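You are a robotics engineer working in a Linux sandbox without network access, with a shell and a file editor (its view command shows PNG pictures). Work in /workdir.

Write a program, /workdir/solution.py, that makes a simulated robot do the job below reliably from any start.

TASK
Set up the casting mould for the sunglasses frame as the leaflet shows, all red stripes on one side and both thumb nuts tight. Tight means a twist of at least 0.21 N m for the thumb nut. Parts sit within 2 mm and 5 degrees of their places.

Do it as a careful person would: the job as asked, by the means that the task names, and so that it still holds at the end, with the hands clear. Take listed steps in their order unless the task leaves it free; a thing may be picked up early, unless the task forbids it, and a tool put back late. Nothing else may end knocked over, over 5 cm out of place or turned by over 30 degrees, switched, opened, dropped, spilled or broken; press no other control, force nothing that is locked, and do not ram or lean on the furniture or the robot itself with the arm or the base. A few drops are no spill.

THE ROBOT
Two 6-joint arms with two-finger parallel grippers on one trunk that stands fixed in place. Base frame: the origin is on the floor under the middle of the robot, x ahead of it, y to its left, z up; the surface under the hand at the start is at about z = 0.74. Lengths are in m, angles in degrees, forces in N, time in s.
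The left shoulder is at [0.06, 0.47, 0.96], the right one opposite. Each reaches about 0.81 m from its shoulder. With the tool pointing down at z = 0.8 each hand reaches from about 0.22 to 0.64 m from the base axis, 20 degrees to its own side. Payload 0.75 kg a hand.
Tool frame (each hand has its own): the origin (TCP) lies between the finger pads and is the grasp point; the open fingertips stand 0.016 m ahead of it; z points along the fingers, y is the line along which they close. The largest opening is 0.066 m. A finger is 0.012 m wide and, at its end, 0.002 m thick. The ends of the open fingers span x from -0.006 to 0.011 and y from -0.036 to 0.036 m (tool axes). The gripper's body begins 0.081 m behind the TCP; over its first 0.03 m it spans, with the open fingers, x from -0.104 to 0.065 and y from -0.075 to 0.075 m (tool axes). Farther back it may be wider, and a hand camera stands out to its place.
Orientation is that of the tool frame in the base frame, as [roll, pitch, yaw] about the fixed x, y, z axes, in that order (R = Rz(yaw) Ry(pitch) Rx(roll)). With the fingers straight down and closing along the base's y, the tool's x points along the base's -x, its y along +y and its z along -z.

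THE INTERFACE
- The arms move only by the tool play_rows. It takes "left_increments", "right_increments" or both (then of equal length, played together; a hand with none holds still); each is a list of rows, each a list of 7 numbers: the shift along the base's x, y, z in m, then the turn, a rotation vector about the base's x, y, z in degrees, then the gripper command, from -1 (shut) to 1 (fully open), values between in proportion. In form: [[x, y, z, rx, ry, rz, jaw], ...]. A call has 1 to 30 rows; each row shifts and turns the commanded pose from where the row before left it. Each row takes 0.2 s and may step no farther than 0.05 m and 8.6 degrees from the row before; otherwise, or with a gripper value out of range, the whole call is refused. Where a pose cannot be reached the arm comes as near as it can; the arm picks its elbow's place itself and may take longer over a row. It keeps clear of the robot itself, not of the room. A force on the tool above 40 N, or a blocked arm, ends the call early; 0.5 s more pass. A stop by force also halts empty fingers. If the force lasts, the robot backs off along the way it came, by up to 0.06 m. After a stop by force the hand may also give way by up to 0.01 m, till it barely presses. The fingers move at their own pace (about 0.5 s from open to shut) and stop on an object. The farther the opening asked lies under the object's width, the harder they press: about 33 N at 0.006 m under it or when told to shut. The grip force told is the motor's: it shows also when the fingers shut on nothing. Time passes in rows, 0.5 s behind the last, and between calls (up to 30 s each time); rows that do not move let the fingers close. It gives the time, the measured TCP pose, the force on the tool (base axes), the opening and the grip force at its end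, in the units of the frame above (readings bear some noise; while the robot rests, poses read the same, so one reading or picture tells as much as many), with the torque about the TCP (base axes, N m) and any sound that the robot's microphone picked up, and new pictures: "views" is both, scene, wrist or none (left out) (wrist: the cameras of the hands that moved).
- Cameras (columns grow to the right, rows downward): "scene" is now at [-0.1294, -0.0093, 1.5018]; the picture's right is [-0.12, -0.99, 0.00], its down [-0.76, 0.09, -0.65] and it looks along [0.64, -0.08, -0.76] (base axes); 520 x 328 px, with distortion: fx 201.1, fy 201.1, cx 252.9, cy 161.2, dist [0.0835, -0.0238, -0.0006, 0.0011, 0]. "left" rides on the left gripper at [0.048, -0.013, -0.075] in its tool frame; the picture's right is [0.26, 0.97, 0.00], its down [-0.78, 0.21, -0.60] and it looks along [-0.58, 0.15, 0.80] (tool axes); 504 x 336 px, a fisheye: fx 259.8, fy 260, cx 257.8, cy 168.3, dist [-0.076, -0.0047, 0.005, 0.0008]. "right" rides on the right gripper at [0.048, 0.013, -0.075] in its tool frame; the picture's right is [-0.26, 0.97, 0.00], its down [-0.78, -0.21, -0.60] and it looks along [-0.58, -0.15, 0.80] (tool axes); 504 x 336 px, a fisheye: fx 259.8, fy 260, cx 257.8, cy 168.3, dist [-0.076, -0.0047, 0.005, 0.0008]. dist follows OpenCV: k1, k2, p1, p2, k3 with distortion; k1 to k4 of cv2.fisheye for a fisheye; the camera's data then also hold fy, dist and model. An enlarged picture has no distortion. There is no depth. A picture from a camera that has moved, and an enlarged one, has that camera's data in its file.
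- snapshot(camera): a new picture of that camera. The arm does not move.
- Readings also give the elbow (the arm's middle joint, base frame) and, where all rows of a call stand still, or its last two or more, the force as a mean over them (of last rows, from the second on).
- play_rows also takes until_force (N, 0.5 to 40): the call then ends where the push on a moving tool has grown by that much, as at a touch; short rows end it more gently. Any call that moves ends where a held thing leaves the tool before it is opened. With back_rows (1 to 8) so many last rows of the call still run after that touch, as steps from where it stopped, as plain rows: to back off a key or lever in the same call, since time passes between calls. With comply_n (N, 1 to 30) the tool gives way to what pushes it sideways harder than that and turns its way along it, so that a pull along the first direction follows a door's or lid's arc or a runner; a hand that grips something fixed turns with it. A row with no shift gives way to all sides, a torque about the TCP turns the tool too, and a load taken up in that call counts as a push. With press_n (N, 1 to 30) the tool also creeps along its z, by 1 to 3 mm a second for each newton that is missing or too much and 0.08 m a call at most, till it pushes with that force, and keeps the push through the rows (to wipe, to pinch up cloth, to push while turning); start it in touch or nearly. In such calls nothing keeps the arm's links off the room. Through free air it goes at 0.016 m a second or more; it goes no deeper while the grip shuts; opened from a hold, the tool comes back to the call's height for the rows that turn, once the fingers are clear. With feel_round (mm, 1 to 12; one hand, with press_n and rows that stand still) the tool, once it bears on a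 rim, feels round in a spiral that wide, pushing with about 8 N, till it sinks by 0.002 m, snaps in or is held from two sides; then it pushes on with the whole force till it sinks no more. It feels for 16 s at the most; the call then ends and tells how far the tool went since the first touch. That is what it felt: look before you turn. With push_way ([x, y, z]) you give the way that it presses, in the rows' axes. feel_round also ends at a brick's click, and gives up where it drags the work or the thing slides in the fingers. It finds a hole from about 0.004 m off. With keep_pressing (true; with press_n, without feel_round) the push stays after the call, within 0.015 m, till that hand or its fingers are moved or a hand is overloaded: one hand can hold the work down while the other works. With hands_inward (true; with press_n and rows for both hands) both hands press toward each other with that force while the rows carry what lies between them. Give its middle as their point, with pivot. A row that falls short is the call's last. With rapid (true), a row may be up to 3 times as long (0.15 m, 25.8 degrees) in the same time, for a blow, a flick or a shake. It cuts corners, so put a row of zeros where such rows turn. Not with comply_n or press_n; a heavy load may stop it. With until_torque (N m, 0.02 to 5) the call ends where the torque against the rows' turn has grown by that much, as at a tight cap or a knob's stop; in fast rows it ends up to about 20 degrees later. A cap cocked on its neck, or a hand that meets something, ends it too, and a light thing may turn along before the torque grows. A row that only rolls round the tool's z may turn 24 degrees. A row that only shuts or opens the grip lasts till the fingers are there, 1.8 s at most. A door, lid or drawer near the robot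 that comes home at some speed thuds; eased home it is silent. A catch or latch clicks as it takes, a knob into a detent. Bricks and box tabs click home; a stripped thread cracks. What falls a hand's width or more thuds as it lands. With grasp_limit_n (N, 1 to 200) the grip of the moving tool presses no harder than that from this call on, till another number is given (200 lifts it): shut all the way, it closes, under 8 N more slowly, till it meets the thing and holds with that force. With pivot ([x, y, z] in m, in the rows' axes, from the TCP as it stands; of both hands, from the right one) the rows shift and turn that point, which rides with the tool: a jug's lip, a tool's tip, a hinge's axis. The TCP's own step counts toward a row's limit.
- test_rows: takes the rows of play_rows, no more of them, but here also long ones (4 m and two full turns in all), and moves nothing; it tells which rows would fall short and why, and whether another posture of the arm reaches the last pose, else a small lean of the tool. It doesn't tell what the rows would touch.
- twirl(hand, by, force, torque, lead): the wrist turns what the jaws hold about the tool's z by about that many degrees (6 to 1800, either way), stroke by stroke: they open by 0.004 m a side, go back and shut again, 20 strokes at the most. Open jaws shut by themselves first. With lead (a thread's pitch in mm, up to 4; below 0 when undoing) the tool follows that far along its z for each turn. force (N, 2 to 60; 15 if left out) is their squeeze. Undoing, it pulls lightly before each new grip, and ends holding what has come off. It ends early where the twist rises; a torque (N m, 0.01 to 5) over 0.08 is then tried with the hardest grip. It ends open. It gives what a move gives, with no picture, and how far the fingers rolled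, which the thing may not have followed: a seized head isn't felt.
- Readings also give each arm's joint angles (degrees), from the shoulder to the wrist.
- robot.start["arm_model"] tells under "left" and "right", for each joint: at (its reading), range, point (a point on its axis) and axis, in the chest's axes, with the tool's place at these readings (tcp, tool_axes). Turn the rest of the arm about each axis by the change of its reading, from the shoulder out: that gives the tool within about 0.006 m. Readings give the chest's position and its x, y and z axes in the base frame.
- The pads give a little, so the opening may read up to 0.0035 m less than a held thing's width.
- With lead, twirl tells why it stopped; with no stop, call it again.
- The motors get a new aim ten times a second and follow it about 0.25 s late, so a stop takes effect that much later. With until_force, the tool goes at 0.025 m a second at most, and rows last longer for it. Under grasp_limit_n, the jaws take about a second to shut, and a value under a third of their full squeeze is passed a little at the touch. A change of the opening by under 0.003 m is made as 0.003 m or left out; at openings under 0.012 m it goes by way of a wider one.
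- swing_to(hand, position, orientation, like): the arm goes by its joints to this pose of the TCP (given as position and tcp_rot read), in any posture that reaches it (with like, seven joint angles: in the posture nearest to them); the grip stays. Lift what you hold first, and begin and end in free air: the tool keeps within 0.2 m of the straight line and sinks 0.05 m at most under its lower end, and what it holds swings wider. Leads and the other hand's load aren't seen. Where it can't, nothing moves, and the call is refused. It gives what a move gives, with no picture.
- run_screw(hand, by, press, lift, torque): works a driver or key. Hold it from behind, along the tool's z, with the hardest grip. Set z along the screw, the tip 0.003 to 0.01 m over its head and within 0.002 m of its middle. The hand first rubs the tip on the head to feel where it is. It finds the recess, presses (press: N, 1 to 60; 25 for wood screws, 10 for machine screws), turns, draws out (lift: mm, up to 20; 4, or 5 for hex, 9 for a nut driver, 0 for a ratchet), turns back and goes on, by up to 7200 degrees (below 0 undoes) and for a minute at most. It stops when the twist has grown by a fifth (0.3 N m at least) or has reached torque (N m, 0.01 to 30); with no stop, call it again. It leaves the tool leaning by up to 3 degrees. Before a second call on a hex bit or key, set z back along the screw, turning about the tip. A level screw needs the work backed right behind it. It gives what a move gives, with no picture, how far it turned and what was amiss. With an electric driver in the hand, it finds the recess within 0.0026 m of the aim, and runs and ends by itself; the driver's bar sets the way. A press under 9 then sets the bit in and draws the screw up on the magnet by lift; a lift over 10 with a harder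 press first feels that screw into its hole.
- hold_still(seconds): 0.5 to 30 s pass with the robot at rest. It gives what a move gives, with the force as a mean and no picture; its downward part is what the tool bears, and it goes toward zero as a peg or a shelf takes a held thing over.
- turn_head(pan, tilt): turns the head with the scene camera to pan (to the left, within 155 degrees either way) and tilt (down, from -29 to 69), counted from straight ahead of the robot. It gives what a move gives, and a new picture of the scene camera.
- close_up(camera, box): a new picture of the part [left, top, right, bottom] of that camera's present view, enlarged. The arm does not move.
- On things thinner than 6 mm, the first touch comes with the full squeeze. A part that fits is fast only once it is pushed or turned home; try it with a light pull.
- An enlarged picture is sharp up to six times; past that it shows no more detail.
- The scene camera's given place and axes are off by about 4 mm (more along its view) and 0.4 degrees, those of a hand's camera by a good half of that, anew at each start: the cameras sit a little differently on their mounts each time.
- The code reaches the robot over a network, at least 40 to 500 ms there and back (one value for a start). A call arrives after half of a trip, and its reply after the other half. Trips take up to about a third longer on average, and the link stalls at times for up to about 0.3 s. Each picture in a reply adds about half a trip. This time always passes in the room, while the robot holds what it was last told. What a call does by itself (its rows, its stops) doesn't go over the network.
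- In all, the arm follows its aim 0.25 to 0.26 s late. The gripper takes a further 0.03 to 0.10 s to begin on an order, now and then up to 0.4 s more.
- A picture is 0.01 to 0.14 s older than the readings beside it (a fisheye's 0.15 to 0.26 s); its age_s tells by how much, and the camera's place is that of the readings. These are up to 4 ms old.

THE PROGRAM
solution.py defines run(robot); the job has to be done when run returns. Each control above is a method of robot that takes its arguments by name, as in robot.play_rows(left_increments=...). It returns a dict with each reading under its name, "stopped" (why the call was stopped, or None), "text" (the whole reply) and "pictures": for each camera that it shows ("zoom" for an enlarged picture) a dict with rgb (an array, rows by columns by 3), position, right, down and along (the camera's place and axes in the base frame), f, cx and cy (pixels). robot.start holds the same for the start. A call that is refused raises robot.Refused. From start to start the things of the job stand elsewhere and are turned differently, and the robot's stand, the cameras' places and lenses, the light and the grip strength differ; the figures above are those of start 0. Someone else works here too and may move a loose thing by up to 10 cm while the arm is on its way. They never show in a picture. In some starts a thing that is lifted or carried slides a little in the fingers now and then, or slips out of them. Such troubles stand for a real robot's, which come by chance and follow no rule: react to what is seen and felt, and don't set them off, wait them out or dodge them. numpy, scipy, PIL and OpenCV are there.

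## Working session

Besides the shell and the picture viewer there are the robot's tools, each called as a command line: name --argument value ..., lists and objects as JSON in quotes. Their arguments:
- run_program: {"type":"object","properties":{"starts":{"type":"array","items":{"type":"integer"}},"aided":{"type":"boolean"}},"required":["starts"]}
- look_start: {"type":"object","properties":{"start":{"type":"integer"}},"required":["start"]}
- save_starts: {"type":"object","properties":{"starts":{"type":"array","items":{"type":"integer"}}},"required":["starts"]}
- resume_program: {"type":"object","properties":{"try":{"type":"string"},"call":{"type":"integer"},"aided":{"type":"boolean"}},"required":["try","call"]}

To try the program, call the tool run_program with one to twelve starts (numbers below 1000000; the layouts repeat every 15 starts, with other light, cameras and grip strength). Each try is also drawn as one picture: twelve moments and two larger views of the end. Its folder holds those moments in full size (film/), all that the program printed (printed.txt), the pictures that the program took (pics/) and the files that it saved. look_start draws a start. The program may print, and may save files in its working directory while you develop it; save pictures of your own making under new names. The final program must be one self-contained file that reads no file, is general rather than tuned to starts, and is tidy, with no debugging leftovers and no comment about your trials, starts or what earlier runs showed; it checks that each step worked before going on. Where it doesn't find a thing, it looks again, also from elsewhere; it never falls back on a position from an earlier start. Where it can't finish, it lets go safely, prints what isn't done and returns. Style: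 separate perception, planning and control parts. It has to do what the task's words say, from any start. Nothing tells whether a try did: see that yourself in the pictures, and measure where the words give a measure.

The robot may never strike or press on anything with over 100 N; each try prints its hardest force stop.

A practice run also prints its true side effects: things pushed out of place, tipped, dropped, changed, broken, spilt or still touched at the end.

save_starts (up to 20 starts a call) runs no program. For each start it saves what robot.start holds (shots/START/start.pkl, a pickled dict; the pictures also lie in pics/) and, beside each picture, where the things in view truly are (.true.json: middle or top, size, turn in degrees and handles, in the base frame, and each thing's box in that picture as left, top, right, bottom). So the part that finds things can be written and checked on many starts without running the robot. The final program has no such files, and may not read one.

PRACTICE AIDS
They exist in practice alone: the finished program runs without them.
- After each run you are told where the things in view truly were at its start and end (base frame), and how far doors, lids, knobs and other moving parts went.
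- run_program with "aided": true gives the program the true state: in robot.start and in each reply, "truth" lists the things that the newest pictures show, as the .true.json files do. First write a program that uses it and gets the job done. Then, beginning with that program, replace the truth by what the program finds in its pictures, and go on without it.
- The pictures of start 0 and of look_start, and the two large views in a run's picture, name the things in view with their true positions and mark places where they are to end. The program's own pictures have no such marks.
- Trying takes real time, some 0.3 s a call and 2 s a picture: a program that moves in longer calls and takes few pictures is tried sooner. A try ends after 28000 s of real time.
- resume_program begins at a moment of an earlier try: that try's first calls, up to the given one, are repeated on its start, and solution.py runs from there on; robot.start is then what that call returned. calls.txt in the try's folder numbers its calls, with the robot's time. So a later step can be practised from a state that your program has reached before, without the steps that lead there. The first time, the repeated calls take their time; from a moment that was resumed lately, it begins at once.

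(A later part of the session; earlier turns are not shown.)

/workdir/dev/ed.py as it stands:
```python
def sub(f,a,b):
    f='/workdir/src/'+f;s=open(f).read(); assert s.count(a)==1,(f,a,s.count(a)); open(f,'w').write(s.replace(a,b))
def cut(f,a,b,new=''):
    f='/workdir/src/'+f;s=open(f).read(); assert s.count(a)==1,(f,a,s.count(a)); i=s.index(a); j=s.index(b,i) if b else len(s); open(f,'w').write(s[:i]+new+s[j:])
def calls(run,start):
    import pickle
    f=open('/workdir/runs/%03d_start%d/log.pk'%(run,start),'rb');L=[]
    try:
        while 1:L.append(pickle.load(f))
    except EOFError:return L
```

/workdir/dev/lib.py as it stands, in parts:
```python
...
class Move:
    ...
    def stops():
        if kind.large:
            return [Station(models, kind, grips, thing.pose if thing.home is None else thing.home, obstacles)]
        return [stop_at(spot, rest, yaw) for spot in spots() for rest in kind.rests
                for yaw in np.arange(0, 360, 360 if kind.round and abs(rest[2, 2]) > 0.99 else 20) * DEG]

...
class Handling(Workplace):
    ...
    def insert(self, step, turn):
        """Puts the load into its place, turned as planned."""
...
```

View /workdir/v/a.png

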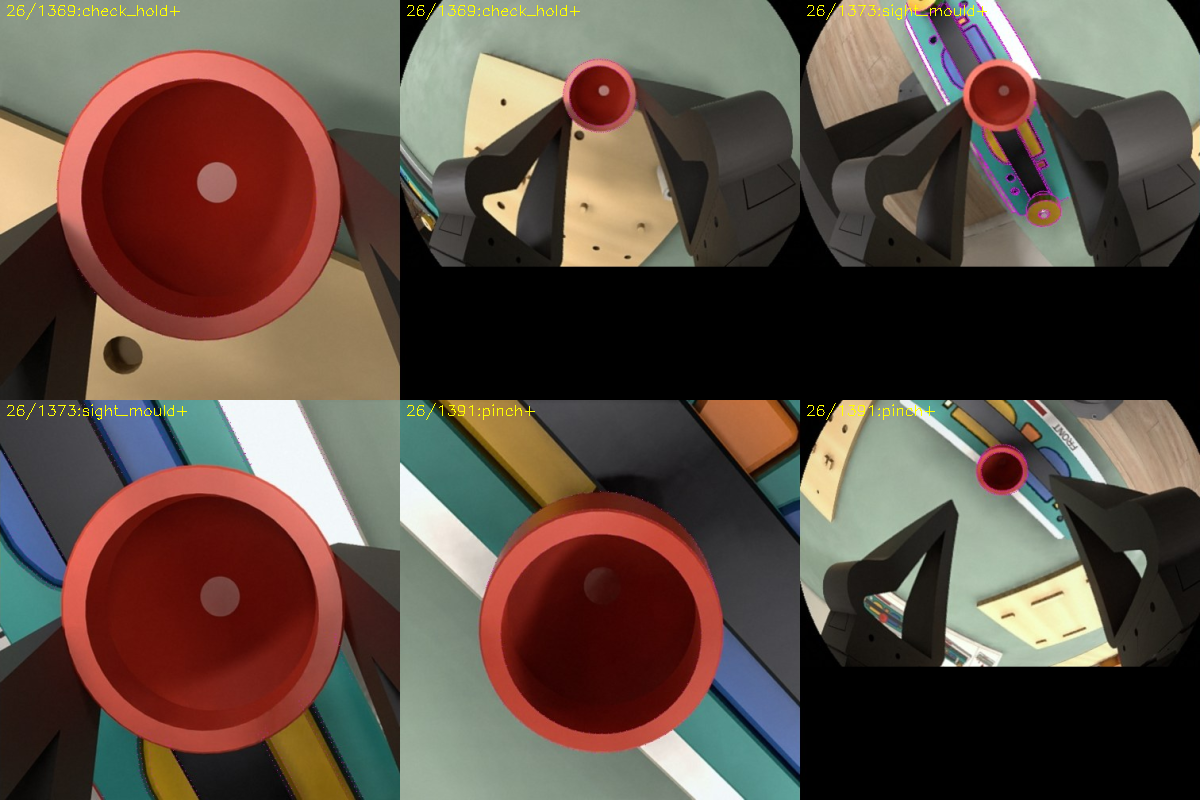

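```bash
cd /workdir/dev; cat > /tmp/q.py <<'E'
import sys,glob,re,numpy as np
sys.path.insert(0,'/workdir/dev')
from ed import *
for d in sorted(glob.glob('/workdir/runs/0[23]*_start*')):
    run,st=map(int,re.findall(r'(\d+)_start(\d+)',d)[0])
    if run not in (25,29,30,31,32): continue
    try: L=[c for c in calls(run,st) if 'r' in c]
    except Exception as e: print(d,e); continue
    out=[];stops=[]
    for n,c in enumerate(L):
        r=c['r']
        if n and 'right_width' in r:
            for s in ('left','right'):
                p=next((L[k]['r'] for k in range(n-1,-1,-1) if s+'_width' in L[k]['r']),None)
                if p and p[s+'_grasp_force']>15 and .0315<p[s+'_width']<.035 and r[s+'_grasp_force']<3:
                    out.append((n,round(p[s+'_width']*1e3,1),p[s+'_grasp_force'],r.get(s+'_mean force'),(1e3*(np.array(r[s+'_position'])-p[s+'_position'])).round(1).tolist()))
        if r.get('stopped') and 'force' in str(r['stopped']):
            rows=[v for k,v in c['kw'].items() if k.endswith('increments')][0]
            stops.append((n,re.findall(r'at (\d+) N',r['stopped']),re.findall(r'row (\d+)',r['stopped']),len(rows),round(float(np.abs(np.array(rows)[:,:3]).sum()*1e3))))
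    print(run,st,out,'STOPS',stops)
E
python3 /tmp/q.py
```

```text
25 0 [(1049, 32.6, 32.9, [-13.03, -15.15, 0.55], [-0.1, 0.4, 0.1])] STOPS []
25 11 [] STOPS []
25 3 [] STOPS [(601, ['40'], ['2'], 5, 45)]
25 4 [(764, 32.7, 32.8, [1.88, 0.64, 2.76], [-0.3, 0.2, -0.3]), (804, 32.8, 32.7, [1.65, 1.59, 3.48], [0.2, 0.6, -1.4])] STOPS []
25 7 [(681, 32.8, 27.0, [2.34, 1.77, 3.13], [-0.3, -0.5, -0.6])] STOPS []
29 1 [] STOPS [(439, ['40'], ['2'], 18, 946)]
29 11 [(1429, 32.8, 32.8, [5.0, 4.3, 3.57], [-1.0, -1.3, -1.9])] STOPS []
29 12 [] STOPS []
29 14 [(1195, 32.8, 32.6, [1.56, 1.4, 2.4], [0.4, 0.7, 0.0]), (1231, 32.8, 33.4, [-2.78, -3.36, 2.53], [0.0, -0.1, -0.2])] STOPS []
29 3 [] STOPS []
29 6 [(1140, 32.6, 32.4, [-3.2, -1.96, 1.88], [0.2, -0.4, -0.2]), (1168, 33.0, 33.6, [-3.01, -4.26, 3.49], [0.2, -0.3, -0.2])] STOPS []
29 8 [(1514, 32.7, 32.5, [-1.63, -3.42, 2.01], [0.0, 0.0, 0.0])] STOPS []
30 10 [(1280, 32.9, 25.4, [0.33, 0.32, 3.17], [0.5, 0.6, -0.1]), (1308, 32.9, 25.3, [-2.84, -6.51, 2.46], [0.0, 0.0, 0.0])] STOPS []
30 13 [(1642, 33.0, 24.9, [-1.81, -2.56, 3.44], [-0.6, 0.3, -0.4])] STOPS []
30 16 [(1370, 32.8, 28.5, [0.77, 0.88, 0.03], [0.0, 0.0, -0.1])] STOPS [(709, ['40'], ['3'], 17, 66)]
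30 18 [(1176, 32.7, 33.1, [-8.6, -10.15, -1.1], [-0.5, -0.4, 0.2])] STOPS []
30 2 [(1095, 32.8, 32.8, [-5.47, -7.75, 1.33], [-0.4, -0.1, 0.1])] STOPS []
30 27 [] STOPS []
30 5 [] STOPS []
30 9 [] STOPS []
31 0 [] STOPS [(1074, ['40'], ['3'], 16, 61), (1080, ['40'], ['3'], 8, 29)]
31 12 [(2477, 32.9, 28.0, [-11.55, -7.26, 2.87], [-0.1, -0.1, -0.1])] STOPS [(1233, ['40'], ['6'], 17, 31), (1270, ['40'], ['7'], 16, 50), (1360, ['40'], ['3'], 18, 50), (1389, ['40'], ['2'], 17, 45), (1394, ['40'], ['3'], 8, 25), (1504, ['40'], ['8'], 17, 48)]
31 4 [(2117, 32.5, 32.7, [4.59, 4.99, 4.01], [-0.5, 0.2, -0.2])] STOPS [(1187, ['40'], ['3'], 18, 68)]
31 5 [(1941, 32.8, 33.4, [-3.25, -5.62, 2.0], [-0.3, 0.2, -0.1])] STOPS [(1137, ['40'], ['2'], 18, 64), (1280, ['40'], ['3'], 17, 61), (1286, ['40'], ['3'], 8, 24)]
31 7 [(2125, 32.8, 27.1, [0.56, 0.25, 4.04], [-0.3, -0.1, -1.2])] STOPS [(1301, ['40'], ['2'], 2, 21), (1307, ['40'], ['4'], 22, 30)]
31 9 [(2159, 32.4, 28.4, [-3.51, -3.83, -0.61], [0.1, 0.0, 0.1])] STOPS [(1021, ['40'], ['2'], 17, 41), (1027, ['40'], ['2'], 7, 23), (1129, ['40'], ['11'], 11, 60), (1328, ['40'], ['3'], 17, 69), (1334, ['40'], ['3'], 8, 33), (1671, ['40'], ['3'], 30, 72), (1677, ['40'], ['6'], 28, 23)]
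32 21 [(1145, 32.9, 32.9, [-0.77, -0.48, 3.57], [0.8, -0.7, 0.0]), (1171, 32.7, 33.9, [-0.66, 0.36, 2.71], [0.1, -0.2, -0.3])] STOPS []
32 23 [(1330, 32.8, 32.8, [1.93, 0.19, 3.11], [-1.0, 0.6, -0.2])] STOPS []
32 26 [(1383, 32.5, 27.9, [-0.3, -2.77, 8.76], [2.4, -1.1, 3.8]), (1402, 32.9, 27.9, [-2.47, -1.81, 1.89], [-0.1, 0.0, -0.2])] STOPS [(978, ['40'], ['14'], 17, 58), (1383, ['67'], ['1'], 3, 0)]
32 29 [(1229, 32.6, 23.8, [-1.4, -0.78, 2.93], [0.0, -0.2, -0.3])] STOPS []
32 33 [(1302, 32.8, 23.2, [-7.13, -9.67, -1.04], [-0.4, -0.4, 0.2])] STOPS []
32 46 [(1199, 32.7, 33.0, [-1.1, -0.91, 1.49], [-0.1, -0.1, -0.1])] STOPS []
```

```bash
cd /workdir; cat exp/n4.py; for s in 29 33; do echo == $s; grep -E "turned|wrench|YAW|nut thumb" runs/032_start$s/notes.txt | sed 's/np.float64//g' | cut -c1-150 | tail -52; done
```

```text
def body(J,r):
    nut=J.placed(LEAFLET[14]);hand=J.hands['left'];s='left'
    def yaw():
        r.snapshot(camera=s);T=[t for t in r.truth if 'nut' in t['name'] and t['centre'][2]>.79];M=[t['yaw'] for t in r.truth if t['name'][:5] in('cover','clamp','cavit')]
        return '%.1f'%(T[0]['yaw']-np.mean(M)) if T and M else '?'
    def about(hold,a): return frame(rot_z(-a*DEG))@hold
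    def go(z,a):
        nut.pose=J.seat(nut.step);side,holds=turning_stroke([hand.model],nut.pose,J.obstacles(nut))
        h=raised(holds[8+np.abs(holds[8:-8,1,1]).argmax()],(z-1.5)*MM)
        hand.jaw=42*MM;J.travel(hand,raised(nut.pose@about(h,a),(38-z)*MM),rest=4)
        P=J.sight_nut(hand,nut);J.reach(hand,P@about(h,a),PINCH);return h
    def turn(tag,h,a,b,step,each=False):
        base=hand.pose@inverse(about(h,a));T=[];Y=[yaw()]
        for x in np.linspace(a,b,int(abs(b-a)/step)+1)[1:]:
            T.append('%.2f'%hand.roll(base@about(h,x),PINCH))
            if each: Y.append(yaw())
        w=hand.width;hand.ease();r.note('TURN',tag,'w%.1f'%(w/MM),' '.join(T),'|',*Y,*[yaw()][each:]);return base
    def strokes(tag,z,n,step=2.5,a=-15,b=15):
        h=go(z,a)
        for _ in range(n):
            hand.set_jaw(0,rest=4)
            try: base=turn(tag+str(z),h,a,b,step)
            finally: hand.set_jaw(42*MM,rest=3)
            hand.roll(base@about(h,a),PINCH)
        J.withdraw(hand)
    def safe(f,*a,**k):
        try: f(*a,**k)
        except Trouble as t: r.note('TURN trouble',t);hand.set_jaw(42*MM,rest=3);hand.ease();J.withdraw(hand)
    def ramp(z):
        h=go(z,30);hand.set_jaw(0,rest=4);turn('back',h,30,-40,5,True);hand.set_jaw(42*MM,rest=3);hand.set_jaw(0,rest=4);turn('fore',h,-40,30,2.5,True);hand.set_jaw(42*MM,rest=3);J.withdraw(hand)
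    safe(strokes,'mesh',-7,2);safe(strokes,'pad',1.5,2);safe(strokes,'pad',4,2);safe(strokes,'fast',1.5,2,50,-25,25);safe(strokes,'mesh',-10,2);safe(strokes,'mesh',-5,2)
    safe(ramp,1.5);safe(strokes,'pad',1.5,2);safe(strokes,'mesh',-7,2);safe(strokes,'pad',-1,2)
    r.note('DONE')
== 29
[895|1916|3983|172]   turned thumb nut True -0.14 0.0266 128.32677910620214
[902|1936|4000|173]   nut thumb nut 0.0 [397.41 -39.81] -89.37463990206315 sup 0.72 n 430
[902|1936|4000|173] YAW cover -90 clamp -90 thumb -119
[915|1958|4030|173]   wrench thumb nut [(0.12), (0.3), (0.23), (0.24)] 0.024 [-0.44 -0.85 -1.46] [0.36 0.6  0.58] [ 0.6 -2.4  3.1]
[916|1958|4031|173] YAW cover -90 clamp -90 thumb -119
[924|1969|4066|173]   wrench thumb nut [(0.19), (0.27), (0.28), (0.17)] 0.0237 [-0.51 -2.04 -3.18] [0.05 0.59 0.26] [-4.5  2.2  1.8]
[925|1969|4068|173] YAW cover -90 clamp -90 thumb -120
[933|1980|4101|173]   wrench thumb nut [(0.14), (0.25), (0.34), (0.29)] 0.0235 [-0.01 -3.87 -4.08] [-0.26  0.13  0.44] [-14.3  14.5   0. ]
[934|1980|4103|173] YAW cover -90 clamp -90 thumb -120
[942|1991|4142|173]   wrench thumb nut [(0.09), (0.24), (0.29), (0.23)] 0.0234 [ 0.25 -3.01 -4.95] [ 0.02 -0.02  0.15] [-3.8  2.5  0.8]
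[943|1991|4144|173] YAW cover -90 clamp -90 thumb -121
[952|2005|4164|175]   nut thumb nut 0.0 [397.9  -39.62] -89.7262268372679 sup 0.72 n 430
[952|2005|4164|175] YAW cover -90 clamp -90 thumb -121
[964|2026|4195|175]   wrench thumb nut [(0.08), (0.24), (0.27), (0.18)] 0.024 [-0.33 -0.2  -1.8 ] [-0.13 -0.57  1.48] [ 0.5 -1.5  1.9]
[965|2026|4196|175] YAW cover -90 clamp -90 thumb -121
[973|2037|4231|175]   wrench thumb nut [(0.17), (0.29), (0.27), (0.21)] 0.0237 [ 0.03  0.24 -2.94] [ 0.2  -0.96  1.58] [-3.   1.9  2.1]
[974|2037|4232|175] YAW cover -90 clamp -90 thumb -121
[1014|2119|4329|181]   nut thumb nut 7.5 [397.53 -39.03] -89.89991772229934 sup 0.71 n 422
[1014|2119|4329|181] YAW cover -90 clamp -90
[1023|2148|4402|181]   turned thumb nut False 0.09 0.0267 157.16204365078724
[1031|2169|4419|183]   nut thumb nut 6.541807804349542 [396.77 -39.44] -90.59487731770248 sup 0.71 n 422
[1031|2169|4419|183] YAW cover -91 clamp -91
[1039|2197|4492|183]   turned thumb nut False 0.14 0.0267 157.41952247631164
[1046|2218|4512|185]   nut thumb nut 6.084626895799139 [395.03 -39.85] -91.11745974177391 sup 0.69 n 422
[1046|2218|4512|185] YAW cover -91 clamp -91
[1056|2248|4591|185]   turned thumb nut False 0.13 0.0267 158.17783434225254
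[1064|2270|4611|187]   nut thumb nut 3.9220721662067692 [393.35 -40.17] -92.10417638759284 sup 0.71 n 422
[1064|2270|4611|187] YAW cover -92 clamp -92
[1075|2302|4689|187]   turned thumb nut False 0.13 0.0267 160.05885980833267
[1082|2322|4706|188]   nut thumb nut 2.763868582841278 [392.29 -40.89] -92.73136191846778 sup 0.74 n 422
[1082|2322|4706|188] YAW cover -93 clamp -93
[1093|2353|4792|189]   turned thumb nut False 0.08 0.0267 160.0913650820816
[1100|2374|4812|190]   nut thumb nut 1.7308525264908559 [391.83 -41.14] -92.95846386362136 sup 0.73 n 422
[1100|2374|4812|190] YAW cover -93 clamp -93
[1112|2408|4913|191]   turned thumb nut False 0.15 0.0267 160.63849107204996
[1119|2427|4934|192]   nut thumb nut 1.0275046728566162 [389.99 -41.7 ] -94.06354662174799 sup 0.73 n 422
[1119|2427|4934|192] YAW cover -94 clamp -94
[1128|2456|5012|192]   turned thumb nut True -0.15 0.0269 124.52753219639716
[1135|2471|5030|194]   nut thumb nut 0.04486478374010616 [389.78 -41.15] -94.24445316971443 sup 0.73 n 424
[1135|2471|5030|194] YAW cover -94 clamp -94
[1147|2494|5071|194]   wrench thumb nut [(0.31), (0.24), (0.09), (0.26)] 0.0237 [-0.68 -0.78 -1.59] [-1.14  1.12  1.27] [-0.3 -1.2  0.7]
[1148|2494|5072|194] YAW cover -94 clamp -94
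[1156|2505|5127|194]   wrench thumb nut [(0.32), (0.26), (0.09), (0.15)] 0.0234 [-1.11 -0.59 -3.31] [-1.08  0.99  1.45] [-0.2 -0.4  2.3]
[1157|2505|5129|194] YAW cover -94 clamp -94
[1165|2516|5185|194]   wrench thumb nut [(0.26), (0.3), (0.2), (0.2)] 0.0234 [-0.26 -0.68 -4.12] [-0.98  0.94  1.75] [-1.6 -3.6  2.2]
[1166|2516|5187|194] YAW cover -94 clamp -94
[1174|2526|5249|194]   wrench thumb nut [(0.27), (0.3), (0.12), (0.23)] 0.0234 [-0.89 -0.26 -4.2 ] [-0.95  1.04  1.65] [0.8 0.5 1.4]
[1175|2526|5250|194] YAW cover -94 clamp -94
[1184|2541|5314|196]   nut thumb nut 0.0 [389.88 -41.14] -94.20344453748346 sup 0.71 n 422
[1184|2541|5314|196] YAW cover -94 clamp -94
[1195|2561|5350|197]   wrench thumb nut [(0.32), (0.23), (0.07), (0.22)] 0.0237 [-0.78 -1.03 -2.48] [-0.28 -0.25  0.84] [ 0.  -0.7  2.5]
[1196|2561|5352|197] YAW cover -94 clamp -94
== 33
[960|1996|4152|159]   turned thumb nut True -0.16 0.0265 -134.85731777129664
[966|2005|4166|160]   nut thumb nut 0.0 [457.72 -36.2 ] -83.39062236697613 sup 0.69 n 424
[966|2005|4166|160] YAW cover -84 clamp -84 thumb 162
[979|2028|4199|160]   wrench thumb nut [(0.13), (0.26), (0.26), (0.2)] 0.0242 [-0.24  1.6  -2.05] [0.29 0.97 0.8 ] [-1.1  2.8  2.3]
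[980|2028|4200|160] YAW cover -84 clamp -84 thumb 151
[988|2038|4233|160]   wrench thumb nut [(0.26), (0.22), (0.18), (0.25)] 0.0238 [-1.04  2.66 -3.91] [0.25 1.38 1.01] [-12.3  14.3   0.4]
[989|2038|4235|160] YAW cover -84 clamp -84 thumb 150
[997|2049|4272|160]   wrench thumb nut [(0.32), (0.27), (0.17), (0.29)] 0.0234 [-1.59  1.93 -5.48] [0.18 1.59 0.91] [-13.6  16.   -0.1]
[998|2049|4274|160] YAW cover -84 clamp -83 thumb 146
[1006|2060|4316|161]   wrench thumb nut [(0.35), (0.17), (0.14), (0.25)] 0.0234 [-1.96  2.72 -5.26] [0.23 1.89 1.32] [-15.5  18.1  -0.4]
[1007|2060|4317|161] YAW cover -84 clamp -83 thumb 145
[1016|2074|4334|162]   nut thumb nut 0.0 [456.37 -35.89] -82.9773614758586 sup 0.70 n 424
[1016|2074|4334|162] YAW cover -84 clamp -83 thumb 145
[1026|2092|4364|162]   wrench thumb nut [(0.35), (0.17), (0.14), (0.25)] 0.0242 [ 0.39  1.5  -1.6 ] [-0.    0.51  1.29] [-10.1  11.9   0.3]
[1027|2092|4365|162] YAW cover -84 clamp -83 thumb 145
[1071|2177|4469|167]   nut thumb nut 7.174809608054167 [456.48 -35.6 ] -83.36290051327289 sup 0.71 n 422
[1071|2177|4469|167] YAW cover -84 clamp -83 thumb -33
[1079|2204|4542|167]   turned thumb nut False 0.1 0.0269 158.48824227466423
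[1086|2225|4565|169]   nut thumb nut 5.933652323929284 [456.02 -35.26] -83.68440031330886 sup 0.71 n 422
[1086|2225|4565|169] YAW cover -84 clamp -84 thumb 14
[1103|2268|4650|169]   turned thumb nut False 0.12 0.0269 158.89720371774686
[1111|2290|4674|171]   nut thumb nut 4.844435106404865 [453.85 -36.72] -85.09965361904975 sup 0.69 n 430
[1111|2290|4674|171] YAW cover -85 clamp -85 thumb 60
[1120|2316|4735|171]   turned thumb nut False 0.14 0.0269 159.89368241988268
[1127|2337|4757|173]   nut thumb nut 3.766753554063307 [451.88 -37.18] -85.83187075807541 sup 0.72 n 424
[1127|2337|4757|173] YAW cover -86 clamp -86 thumb 109
[1137|2364|4825|173]   turned thumb nut False 0.11 0.0269 161.26097980707354
[1144|2385|4848|174]   nut thumb nut 2.5264960654878266 [451.15 -37.4 ] -86.45222212852283 sup 0.71 n 422
[1144|2385|4848|174] YAW cover -87 clamp -87 thumb 157
[1155|2414|4924|175]   turned thumb nut False 0.12 0.0265 154.6592576297919
[1163|2436|4949|176]   nut thumb nut 1.7531163512403136 [449.3  -37.72] -87.40832539883992 sup 0.70 n 424
[1163|2436|4949|176] YAW cover -88 clamp -88 thumb -149
[1172|2463|5026|176]   turned thumb nut False 0.11 0.0265 155.76653795257883
[1179|2484|5051|178]   nut thumb nut 0.25131333077255125 [448.34 -38.14] -88.14111731347863 sup 0.72 n 412
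[1179|2484|5051|178] YAW cover -88 clamp -88 thumb -103
[1190|2513|5130|178]   turned thumb nut True -0.14 0.0265 135.80205321428653
[1197|2529|5152|181]   nut thumb nut 0.0 [444.84 -38.48] -89.75705679630782 sup 0.71 n 318
[1197|2529|5152|181] YAW cover -90 clamp -90 thumb -38
[1209|2554|5208|182]   wrench thumb nut [(0.38), (0.33), (0.14), (0.17)] 0.0242 [ 0.35 -0.08 -0.97] [-0.2   0.51  0.52] [4.4 2.2 3.5]
[1210|2554|5209|182] YAW cover -90 clamp -90 thumb -48
[1218|2564|5267|182]   wrench thumb nut [(0.28), (0.25), (0.18), (0.15)] 0.0238 [-0.7   0.23 -2.18] [-0.17  0.61  0.12] [-5.7 -5.6 -0.3]
[1219|2564|5269|182] YAW cover -90 clamp -90 thumb -49
[1227|2575|5330|182]   wrench thumb nut [(0.27), (0.27), (0.21), (0.26)] 0.0238 [ 0.05  1.38 -2.69] [-0.02  0.37  0.12] [3.1 2.7 1.8]
[1228|2575|5332|182] YAW cover -90 clamp -90 thumb -49
[1236|2586|5391|182]   wrench thumb nut [(0.29), (0.25), (0.16), (0.14)] 0.0238 [-0.77  0.48 -3.29] [-0.03  0.78 -0.18] [-5.7 -6.2 -0.2]
[1237|2586|5393|182] YAW cover -90 clamp -90 thumb -50
[1246|2600|5413|184]   nut thumb nut 0.0 [443.86 -38.8 ] -90.2034364525409 sup 0.72 n 422
[1246|2600|5413|184] YAW cover -90 clamp -90 thumb -50
[1258|2621|5461|184]   wrench thumb nut [(0.16), (0.25), (0.2), (0.1)] 0.0242 [ 0.37  0.55 -0.32] [ 0.05 -0.32  0.45] [-7.9 -6.7 -0.7]
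[1259|2621|5462|184] YAW cover -91 clamp -90 thumb -51
[1267|2631|5514|184]   wrench thumb nut [(0.24), (0.28), (0.23), (0.15)] 0.0242 [ 0.07  0.7  -1.5 ] [-0.16 -0.37  0.35] [-6.4 -5.8  0.2]
[1268|2631|5515|184] YAW cover -91 clamp -91 thumb -51
```

```bash
cd /workdir; cat src/a_base.py src/b_solid.py
```

```text
"""Sets up the casting mould for the sunglasses frame, in the order of its leaflet.

The file has five parts: geometry and models, perception, planning, control and the job.
Poses are 4 x 4 matrices in the base frame, in metres. Shapes are drawn in millimetres.
"""
import functools
import itertools

import cv2
import numpy as np
from scipy import ndimage
from scipy.sparse.csgraph import dijkstra
from scipy.spatial import ConvexHull
from scipy.spatial.transform import Rotation

MM = 1e-3
DEG = np.pi / 180
TABLE = 0.74
UP = np.array([0.0, 0.0, 1.0])
SIDES = ("right", "left")
SHOULDER, ELBOW = 1, 2
OPEN = 0.066


class Trouble(Exception):
    """A step did not work as planned."""


# ======================================================================================
# Geometry and models
# ======================================================================================

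def unit(v):
    return v / (np.linalg.norm(v, axis=-1, keepdims=True) + 1e-12)


def rot_x(a):
    c, s = np.cos(a), np.sin(a)
    return np.array([[1, 0, 0], [0, c, -s], [0, s, c]])


def rot_y(a):
    c, s = np.cos(a), np.sin(a)
    return np.array([[c, 0, s], [0, 1, 0], [-s, 0, c]])


def rot_z(a):
    c, s = np.cos(a), np.sin(a)
    return np.array([[c, -s, 0], [s, c, 0], [0, 0, 1]])


def rotation(vector):
    return cv2.Rodrigues(np.asarray(vector, float))[0]


def rotation_vector(matrix):
    return Rotation.from_matrix(matrix).as_rotvec()


def frame(axes=None, place=(0, 0, 0)):
    pose = np.eye(4)
    if axes is not None:
        pose[:3, :3] = axes
    pose[:3, 3] = place
    return pose


def flat_frame(x, y, z, yaw):
    return frame(rot_z(yaw), (x, y, z))


def inverse(pose):
    return frame(pose[:3, :3].T, -pose[:3, :3].T @ pose[:3, 3])


def apply(pose, points):
    """Points carried by a pose, or by each of a stack of poses."""
    if pose.ndim > 2:
        return points @ pose[:, :3, :3].transpose(0, 2, 1) + pose[:, None, :3, 3]
    return points @ pose[:3, :3].T + pose[:3, 3]


def carried(motion, bodies):
    """Bodies, each a solid with its pose, after a motion."""
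    return [(solid, motion @ pose) for solid, pose in bodies]


def shifted(pose, shift):
    pose = pose.copy()
    pose[..., :3, 3] += shift
    return pose


def raised(pose, height):
    return shifted(pose, UP * height)


def from_twist(twist):
    """The pose, or stack of poses, for a shift and a rotation vector."""
    pose = np.tile(np.eye(4), twist.shape[:-1] + (1, 1))
    pose[..., :3, :3] = Rotation.from_rotvec(twist[..., 3:]).as_matrix() if twist.ndim > 1 else rotation(twist[3:])
    pose[..., :3, 3] = twist[..., :3]
    return pose


def to_twist(pose):
    return np.r_[pose[:3, 3], rotation_vector(pose[:3, :3])]


def yaw_of(pose):
    return np.arctan2(pose[1, 0], pose[0, 0])


def wrapped(angle):
    return (angle + np.pi) % (2 * np.pi) - np.pi


def tool_axes(heading, lean, spin):
    """Fingers down, leaning their tips towards the heading, rolled about their own axis."""
    return rot_z(heading) @ rot_y(-lean) @ np.diag([-1.0, 1, -1]) @ rot_z(spin)


def between(start, goal, step):
    """Poses on the straight way from one to the other, the first left out."""
    shift, turn = goal[:3, 3] - start[:3, 3], rotation_vector(goal[:3, :3] @ start[:3, :3].T)
    count = int(max(np.linalg.norm(shift), 0.1 * np.linalg.norm(turn)) / step) + 1
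    return [frame(rotation(turn * share) @ start[:3, :3], start[:3, 3] + shift * share)
            for share in np.linspace(0, 1, count + 1)[1:]]


def camera_frame(picture):
    u, _, v = np.linalg.svd(np.stack([picture["right"], picture["down"], picture["along"]], 1))
    return frame(u @ v, picture["position"])


class ArmModel:
    """Kinematics of one arm, with the errors of its joint readings, of its gripper's place and of its camera's aim.

    It also keeps the tool poses that have not served in the present step.
    """

    shunned = ()
    UPPER, FORE, HAND = np.array([0.06, 0, 0.3]), 0.3, 0.2
    HAND_TO_TOOL = np.array([[0, 0, 1.0], [0, 1, 0], [-1, 0, 0]])
    LOW = np.array([-165, -95, 31, -165, 12, -166]) * DEG
    HIGH = np.array([165, 67, 168, 165, 119, 166]) * DEG

    def __init__(self, side, start):
        self.side = side
        self.shoulder = np.array([0.06, 0.47 if side == "left" else -0.47, 0.96])
        tool = frame(np.array(start["arm_model"][side]["tool_axes"]).T, start[side + "_position"])
        tool[:3, :3] = rotation(rotation_vector(tool[:3, :3]))
        self.given_mount = inverse(tool) @ camera_frame(start["pictures"][side])
        self.seen_mount = self.given_mount
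        self.errors = np.zeros(12)

    @property
    def mount(self):
        """The camera's pose on the tool, turned so that it still sees the fingertips where it did."""
        return frame(rotation(self.errors[9:]), PINCH) @ shifted(self.seen_mount, -PINCH)

    def chain(self, q):
        """A point on each joint's axis, the axes, and the tool's pose."""
        upper = rot_z(q[0]) @ rot_y(q[1])
        elbow = self.shoulder + upper @ self.UPPER
        fore = upper @ rot_y(q[2] - np.pi / 2) @ rot_x(q[3])
        wrist = elbow + self.FORE * fore[:, 0]
        hand = fore @ rot_y(q[4]) @ rot_x(q[5])
        points = np.array([self.shoulder, self.shoulder, elbow, wrist, wrist, wrist])
        axes = np.array([UP, upper[:, 1], upper[:, 1], fore[:, 0], fore[:, 1], hand[:, 0]])
        return points, axes, frame(hand @ self.HAND_TO_TOOL, wrist + self.HAND * hand[:, 0])

    def forward(self, q):
        return self.chain(q)[2]

    def backward(self, pose):
        """Joint angles for a pose or a stack of them; beyond its reach the arm is taken as stretched out."""
        x, y, z = np.moveaxis(pose[..., :3, 3] - self.HAND * pose[..., :3, 2] - self.shoulder, -1, 0)
        upper, bend = np.linalg.norm(self.UPPER), np.arctan2(self.UPPER[0], self.UPPER[2])
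        span = np.clip(np.sqrt(x * x + y * y + z * z), 0.01, upper + self.FORE - 1e-9)
        at_shoulder = np.arccos((upper ** 2 + span ** 2 - self.FORE ** 2) / (2 * upper * span))
        at_elbow = np.arccos((upper ** 2 + self.FORE ** 2 - span ** 2) / (2 * upper * self.FORE))
        q0 = np.arctan2(y, x)
        q1 = np.pi / 2 - np.arctan2(z, np.hypot(x, y)) - at_shoulder - bend
        q2 = np.pi - at_elbow + bend
        c, s, level, drop = np.cos(q0), np.sin(q0), np.sin(q1 + q2), -np.cos(q1 + q2)
        fore = np.array([[c * level, s * level, -drop], [-s, c, 0 * c], [c * drop, s * drop, level]])
        m = np.moveaxis(fore, (0, 1), (-2, -1)) @ pose[..., :3, :3] @ self.HAND_TO_TOOL.T
        return np.stack([q0, q1, q2, np.arctan2(m[..., 1, 0], -m[..., 2, 0]), np.arccos(np.clip(m[..., 0, 0], -1, 1)),
                         np.arctan2(m[..., 0, 1], m[..., 0, 2])], -1)

    def load(self, q):
        """The torque of the arm's own weight on each joint."""
        points, axes, tool = self.chain(q)
        shoulder, elbow, wrist = points[1:4]
        weights = ((7.7, shoulder + 0.68 * (elbow - shoulder)), (7.2, elbow + 0.63 * (wrist - elbow)),
                   (8.0, wrist + 0.105 * tool[:3, 2]))
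        borne = np.array([[1, 1, 0, 0, 0, 0], [1, 1, 1, 0, 0, 0], [1, 1, 1, 1, 1, 1]])
        return sum(on * weight * (np.cross(UP, place - points) * axes).sum(1)
                   for on, (weight, place) in zip(borne, weights))

    def true_chain(self, q):
        points, axes, tool = self.chain(q + self.errors[:6])
        return points, axes, tool @ frame(None, self.errors[6:9])

    def true_pose(self, q):
        return self.true_chain(q)[2]

    def joints_for(self, pose):
        """The readings at which the tool truly has this pose."""
        return self.backward(pose @ frame(None, -self.errors[6:9])) - self.errors[:6]

    def posture(self, goal, point, q, held):
        """Readings near q that bring a point of the tool to its goal with some joints held; the tool leans for it."""
        free = ~np.isin(np.arange(6), held)
        weights = np.r_[1 / MM, 1 / MM, free[SHOULDER] / MM, np.array([0.1, 0.1, 0.3]) / DEG]
        for _ in range(4):
            points, axes, tool = self.true_chain(q)
            jacobian = np.r_[np.cross(axes, apply(tool, point) - points).T, axes.T] * free
            miss = np.r_[apply(goal, point) - apply(tool, point), rotation_vector(goal[:3, :3] @ tool[:3, :3].T)]
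            q = q + np.linalg.lstsq(jacobian * weights[:, None], miss * weights, rcond=1e-6)[0]
        return q

    def leeway(self, q):
        """How far inside their limits the joints are."""
        return np.minimum(q - self.LOW, self.HIGH - q)

    def reaches(self, pose):
        return self.leeway(self.joints_for(pose)).min(-1) > 0

    def joints_at(self, picture):
        return self.backward(camera_frame(picture) @ inverse(self.given_mount))


def circle(radius, x=0, y=0, corners=32):
    angles = (np.arange(corners) + 0.5) * 2 * np.pi / corners
    radius = radius * (1 + (np.pi / corners) ** 2 / 4)
    return np.c_[x + radius * np.cos(angles), y + radius * np.sin(angles)]


def rounded(outline, radius):
    """An anticlockwise convex outline with its corners rounded off."""
    core = grown(np.asarray(outline, float), -radius)
    way = np.roll(core, -1, 0) - core
    after = np.arctan2(-way[:, 0], way[:, 1])
    before = np.roll(after, 1)
    angles = before[:, None] + wrapped(after - before)[:, None] * np.linspace(0, 1, 5)
    return (core[:, None] + radius * np.dstack([np.cos(angles), np.sin(angles)])).reshape(-1, 2)


def box(length, width, radius=0, x=0, y=0):
    outline = np.array([[1, 1], [-1, 1], [-1, -1], [1, -1]]) * [length / 2, width / 2] + [x, y]
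    return rounded(outline, radius) if radius else outline


def grown(outline, by):
    way = unit(np.roll(outline, -1, 0) - outline)
    after = np.c_[way[:, 1], -way[:, 0]]
    before = np.roll(after, 1, 0)
    return outline + by * (after + before) / (1 + (after * before).sum(1))[:, None]


class Solid:
    """A shape made of convex pieces, with sample points on its edges and on its faces."""

    def __init__(self, spacing):
        self.spacing = spacing
        self.pieces, self.edge_sets, self.stripe = [], [], None

    def add_edges(self, a, b, face_a, face_b, ring):
        steps = np.linalg.norm(b - a, axis=1) / self.spacing
        counts = (np.diff(np.round(np.r_[0, np.cumsum(steps)])) if ring else np.round(steps)).astype(int)
        edge = np.repeat(np.arange(len(a)), counts)
        rank = np.arange(len(edge)) - (np.cumsum(counts) - counts)[edge]
        points = a[edge] + (b - a)[edge] * ((rank + 0.5) / counts[edge])[:, None]
        self.edge_sets.append((points * MM, unit(b - a)[edge], face_a[edge], face_b[edge]))

    def loft(self, rings, hollow=False, stands=False):
        """A piece through outlines at rising heights, or the mouth of a hole."""
        a = np.array([np.c_[outline, np.full(len(outline), z)] for outline, z in rings])
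        b = np.roll(a, -1, 1)
        walls = unit(np.cross((b - a)[:-1] + (b - a)[1:], a[1:] - a[:-1])) * (-1 if hollow else 1)
        top = np.tile(UP, (1, a.shape[1], 1))
        faces = np.concatenate([top if stands else -top, walls, top])
        for k in range(hollow, len(a)):
            self.add_edges(a[k], b[k], faces[k], faces[k + 1], True)
        if not hollow:
            for k, wall in enumerate(walls):
                self.add_edges(a[k], a[k + 1], np.roll(wall, 1, 0), wall, False)
            self.pieces.append(a.reshape(-1, 3) * MM)
        return self

    def prism(self, outline, low, high, top=0, bottom=0):
        rings = [(grown(outline, -bottom), low)] if bottom else []
        rings += [(outline, low + bottom), (outline, high - top)]
        return self.loft(rings + ([(grown(outline, -top), high)] if top else []))

    def turned(self, profile, x=0, y=0, stands=False):
        return self.loft([(circle(radius, x, y), z) for radius, z in profile], stands=stands)

    def hole(self, outline, z, chamfer=0, through=False):
        rings, first = [(outline, z - chamfer - 1), (outline, z - chamfer)], len(self.edge_sets)
        self.loft(rings + ([(grown(outline, chamfer), z)] if chamfer else []), hollow=True)
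        for edges in self.edge_sets[first:] if through else ():
            points, *ways = (vectors * [1, 1, -1] for vectors in edges)
            self.edge_sets.append((points + UP * z * MM, *ways))
        return self

    def plate(self, outline, low, high):
        """A piece through an outline in the x-z plane."""
        self.pieces.append(np.array([(x, y, z) for x, z in outline for y in (low, high)]) * MM)
        return self

    def mark(self, points):
        """The red stripe, painted on a flat face."""
        self.stripe = points.mean(0) * MM
        facing = np.tile(unit(np.cross(points[1] - points[0], points[2] - points[1])), (len(points), 1))
        self.add_edges(points, np.roll(points, -1, 0), facing, facing / 2, True)
        return self

    def finish(self):
        self.points, self.ways, self.face_a, self.face_b = map(np.concatenate, zip(*self.edge_sets))
        self.sharp = (self.face_a * self.face_b).sum(1) < 0.87
        hulls = [ConvexHull(piece) for piece in self.pieces]
        self.planes = [np.unique(hull.equations.round(6), axis=0) for hull in hulls]
        self.corners = np.concatenate([piece[hull.vertices] for piece, hull in zip(self.pieces, hulls)])
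        self.middle = (self.corners.min(0) + self.corners.max(0)) / 2
        self.radius = np.linalg.norm(self.corners - self.middle, axis=1).max()
        self.boxes = np.array([(piece.min(0), piece.max(0)) for piece in self.pieces])
        self.cloud = self.points[np.unique(np.round(self.points / (1.5 * MM)), axis=0, return_index=True)[1]]
        return self

    def seen_edges(self, eye):
        """Which edge points show from this place: the outline and the sharp edges."""
        view = eye - self.points
        a, b = (self.face_a * view).sum(1) > 0, (self.face_b * view).sum(1) > 0
        seen = np.flatnonzero((a ^ b) | (a & b & self.sharp))
        return seen[~self.hides(self.points[seen], eye)] if len(self.pieces) > 1 else seen

    def hides(self, points, eye, margin=-0.25 * MM):
        """Which of the points lie behind the shape, grown by the margin."""
        hidden = np.zeros(len(points), bool)
        rays = unit(points - eye)
        offset = self.middle - eye
        near = np.flatnonzero(offset @ offset - (rays @ offset) ** 2 < (self.radius + 2 * abs(margin)) ** 2)
        for planes in self.planes if len(near) else ():
            at_point = points[near] @ planes[:, :3].T + planes[:, 3] - margin
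            drop = at_point - (planes[:, :3] @ eye + planes[:, 3] - margin)
            crossing = at_point / np.where(np.abs(drop) < 1e-12, -1e-12, drop)
            enter = np.where(drop >= 1e-12, crossing, 0).max(1).clip(0)
            leave = np.where(drop < 1e-12, crossing, 1).min(1).clip(max=1)
            hidden[near] |= enter < leave
        return hidden

    def distance(self, points, limit):
        """A lower bound of the points' distance from the shape, up to the limit; below zero inside it."""
        for planes, (low, high) in zip(self.planes, self.boxes):
            near = points[((points > low - max(limit, 0)) & (points < high + max(limit, 0))).all(1)]
            if len(near):
                limit = min(limit, (near @ planes[:, :3].T + planes[:, 3]).max(1).min())
        return limit
```

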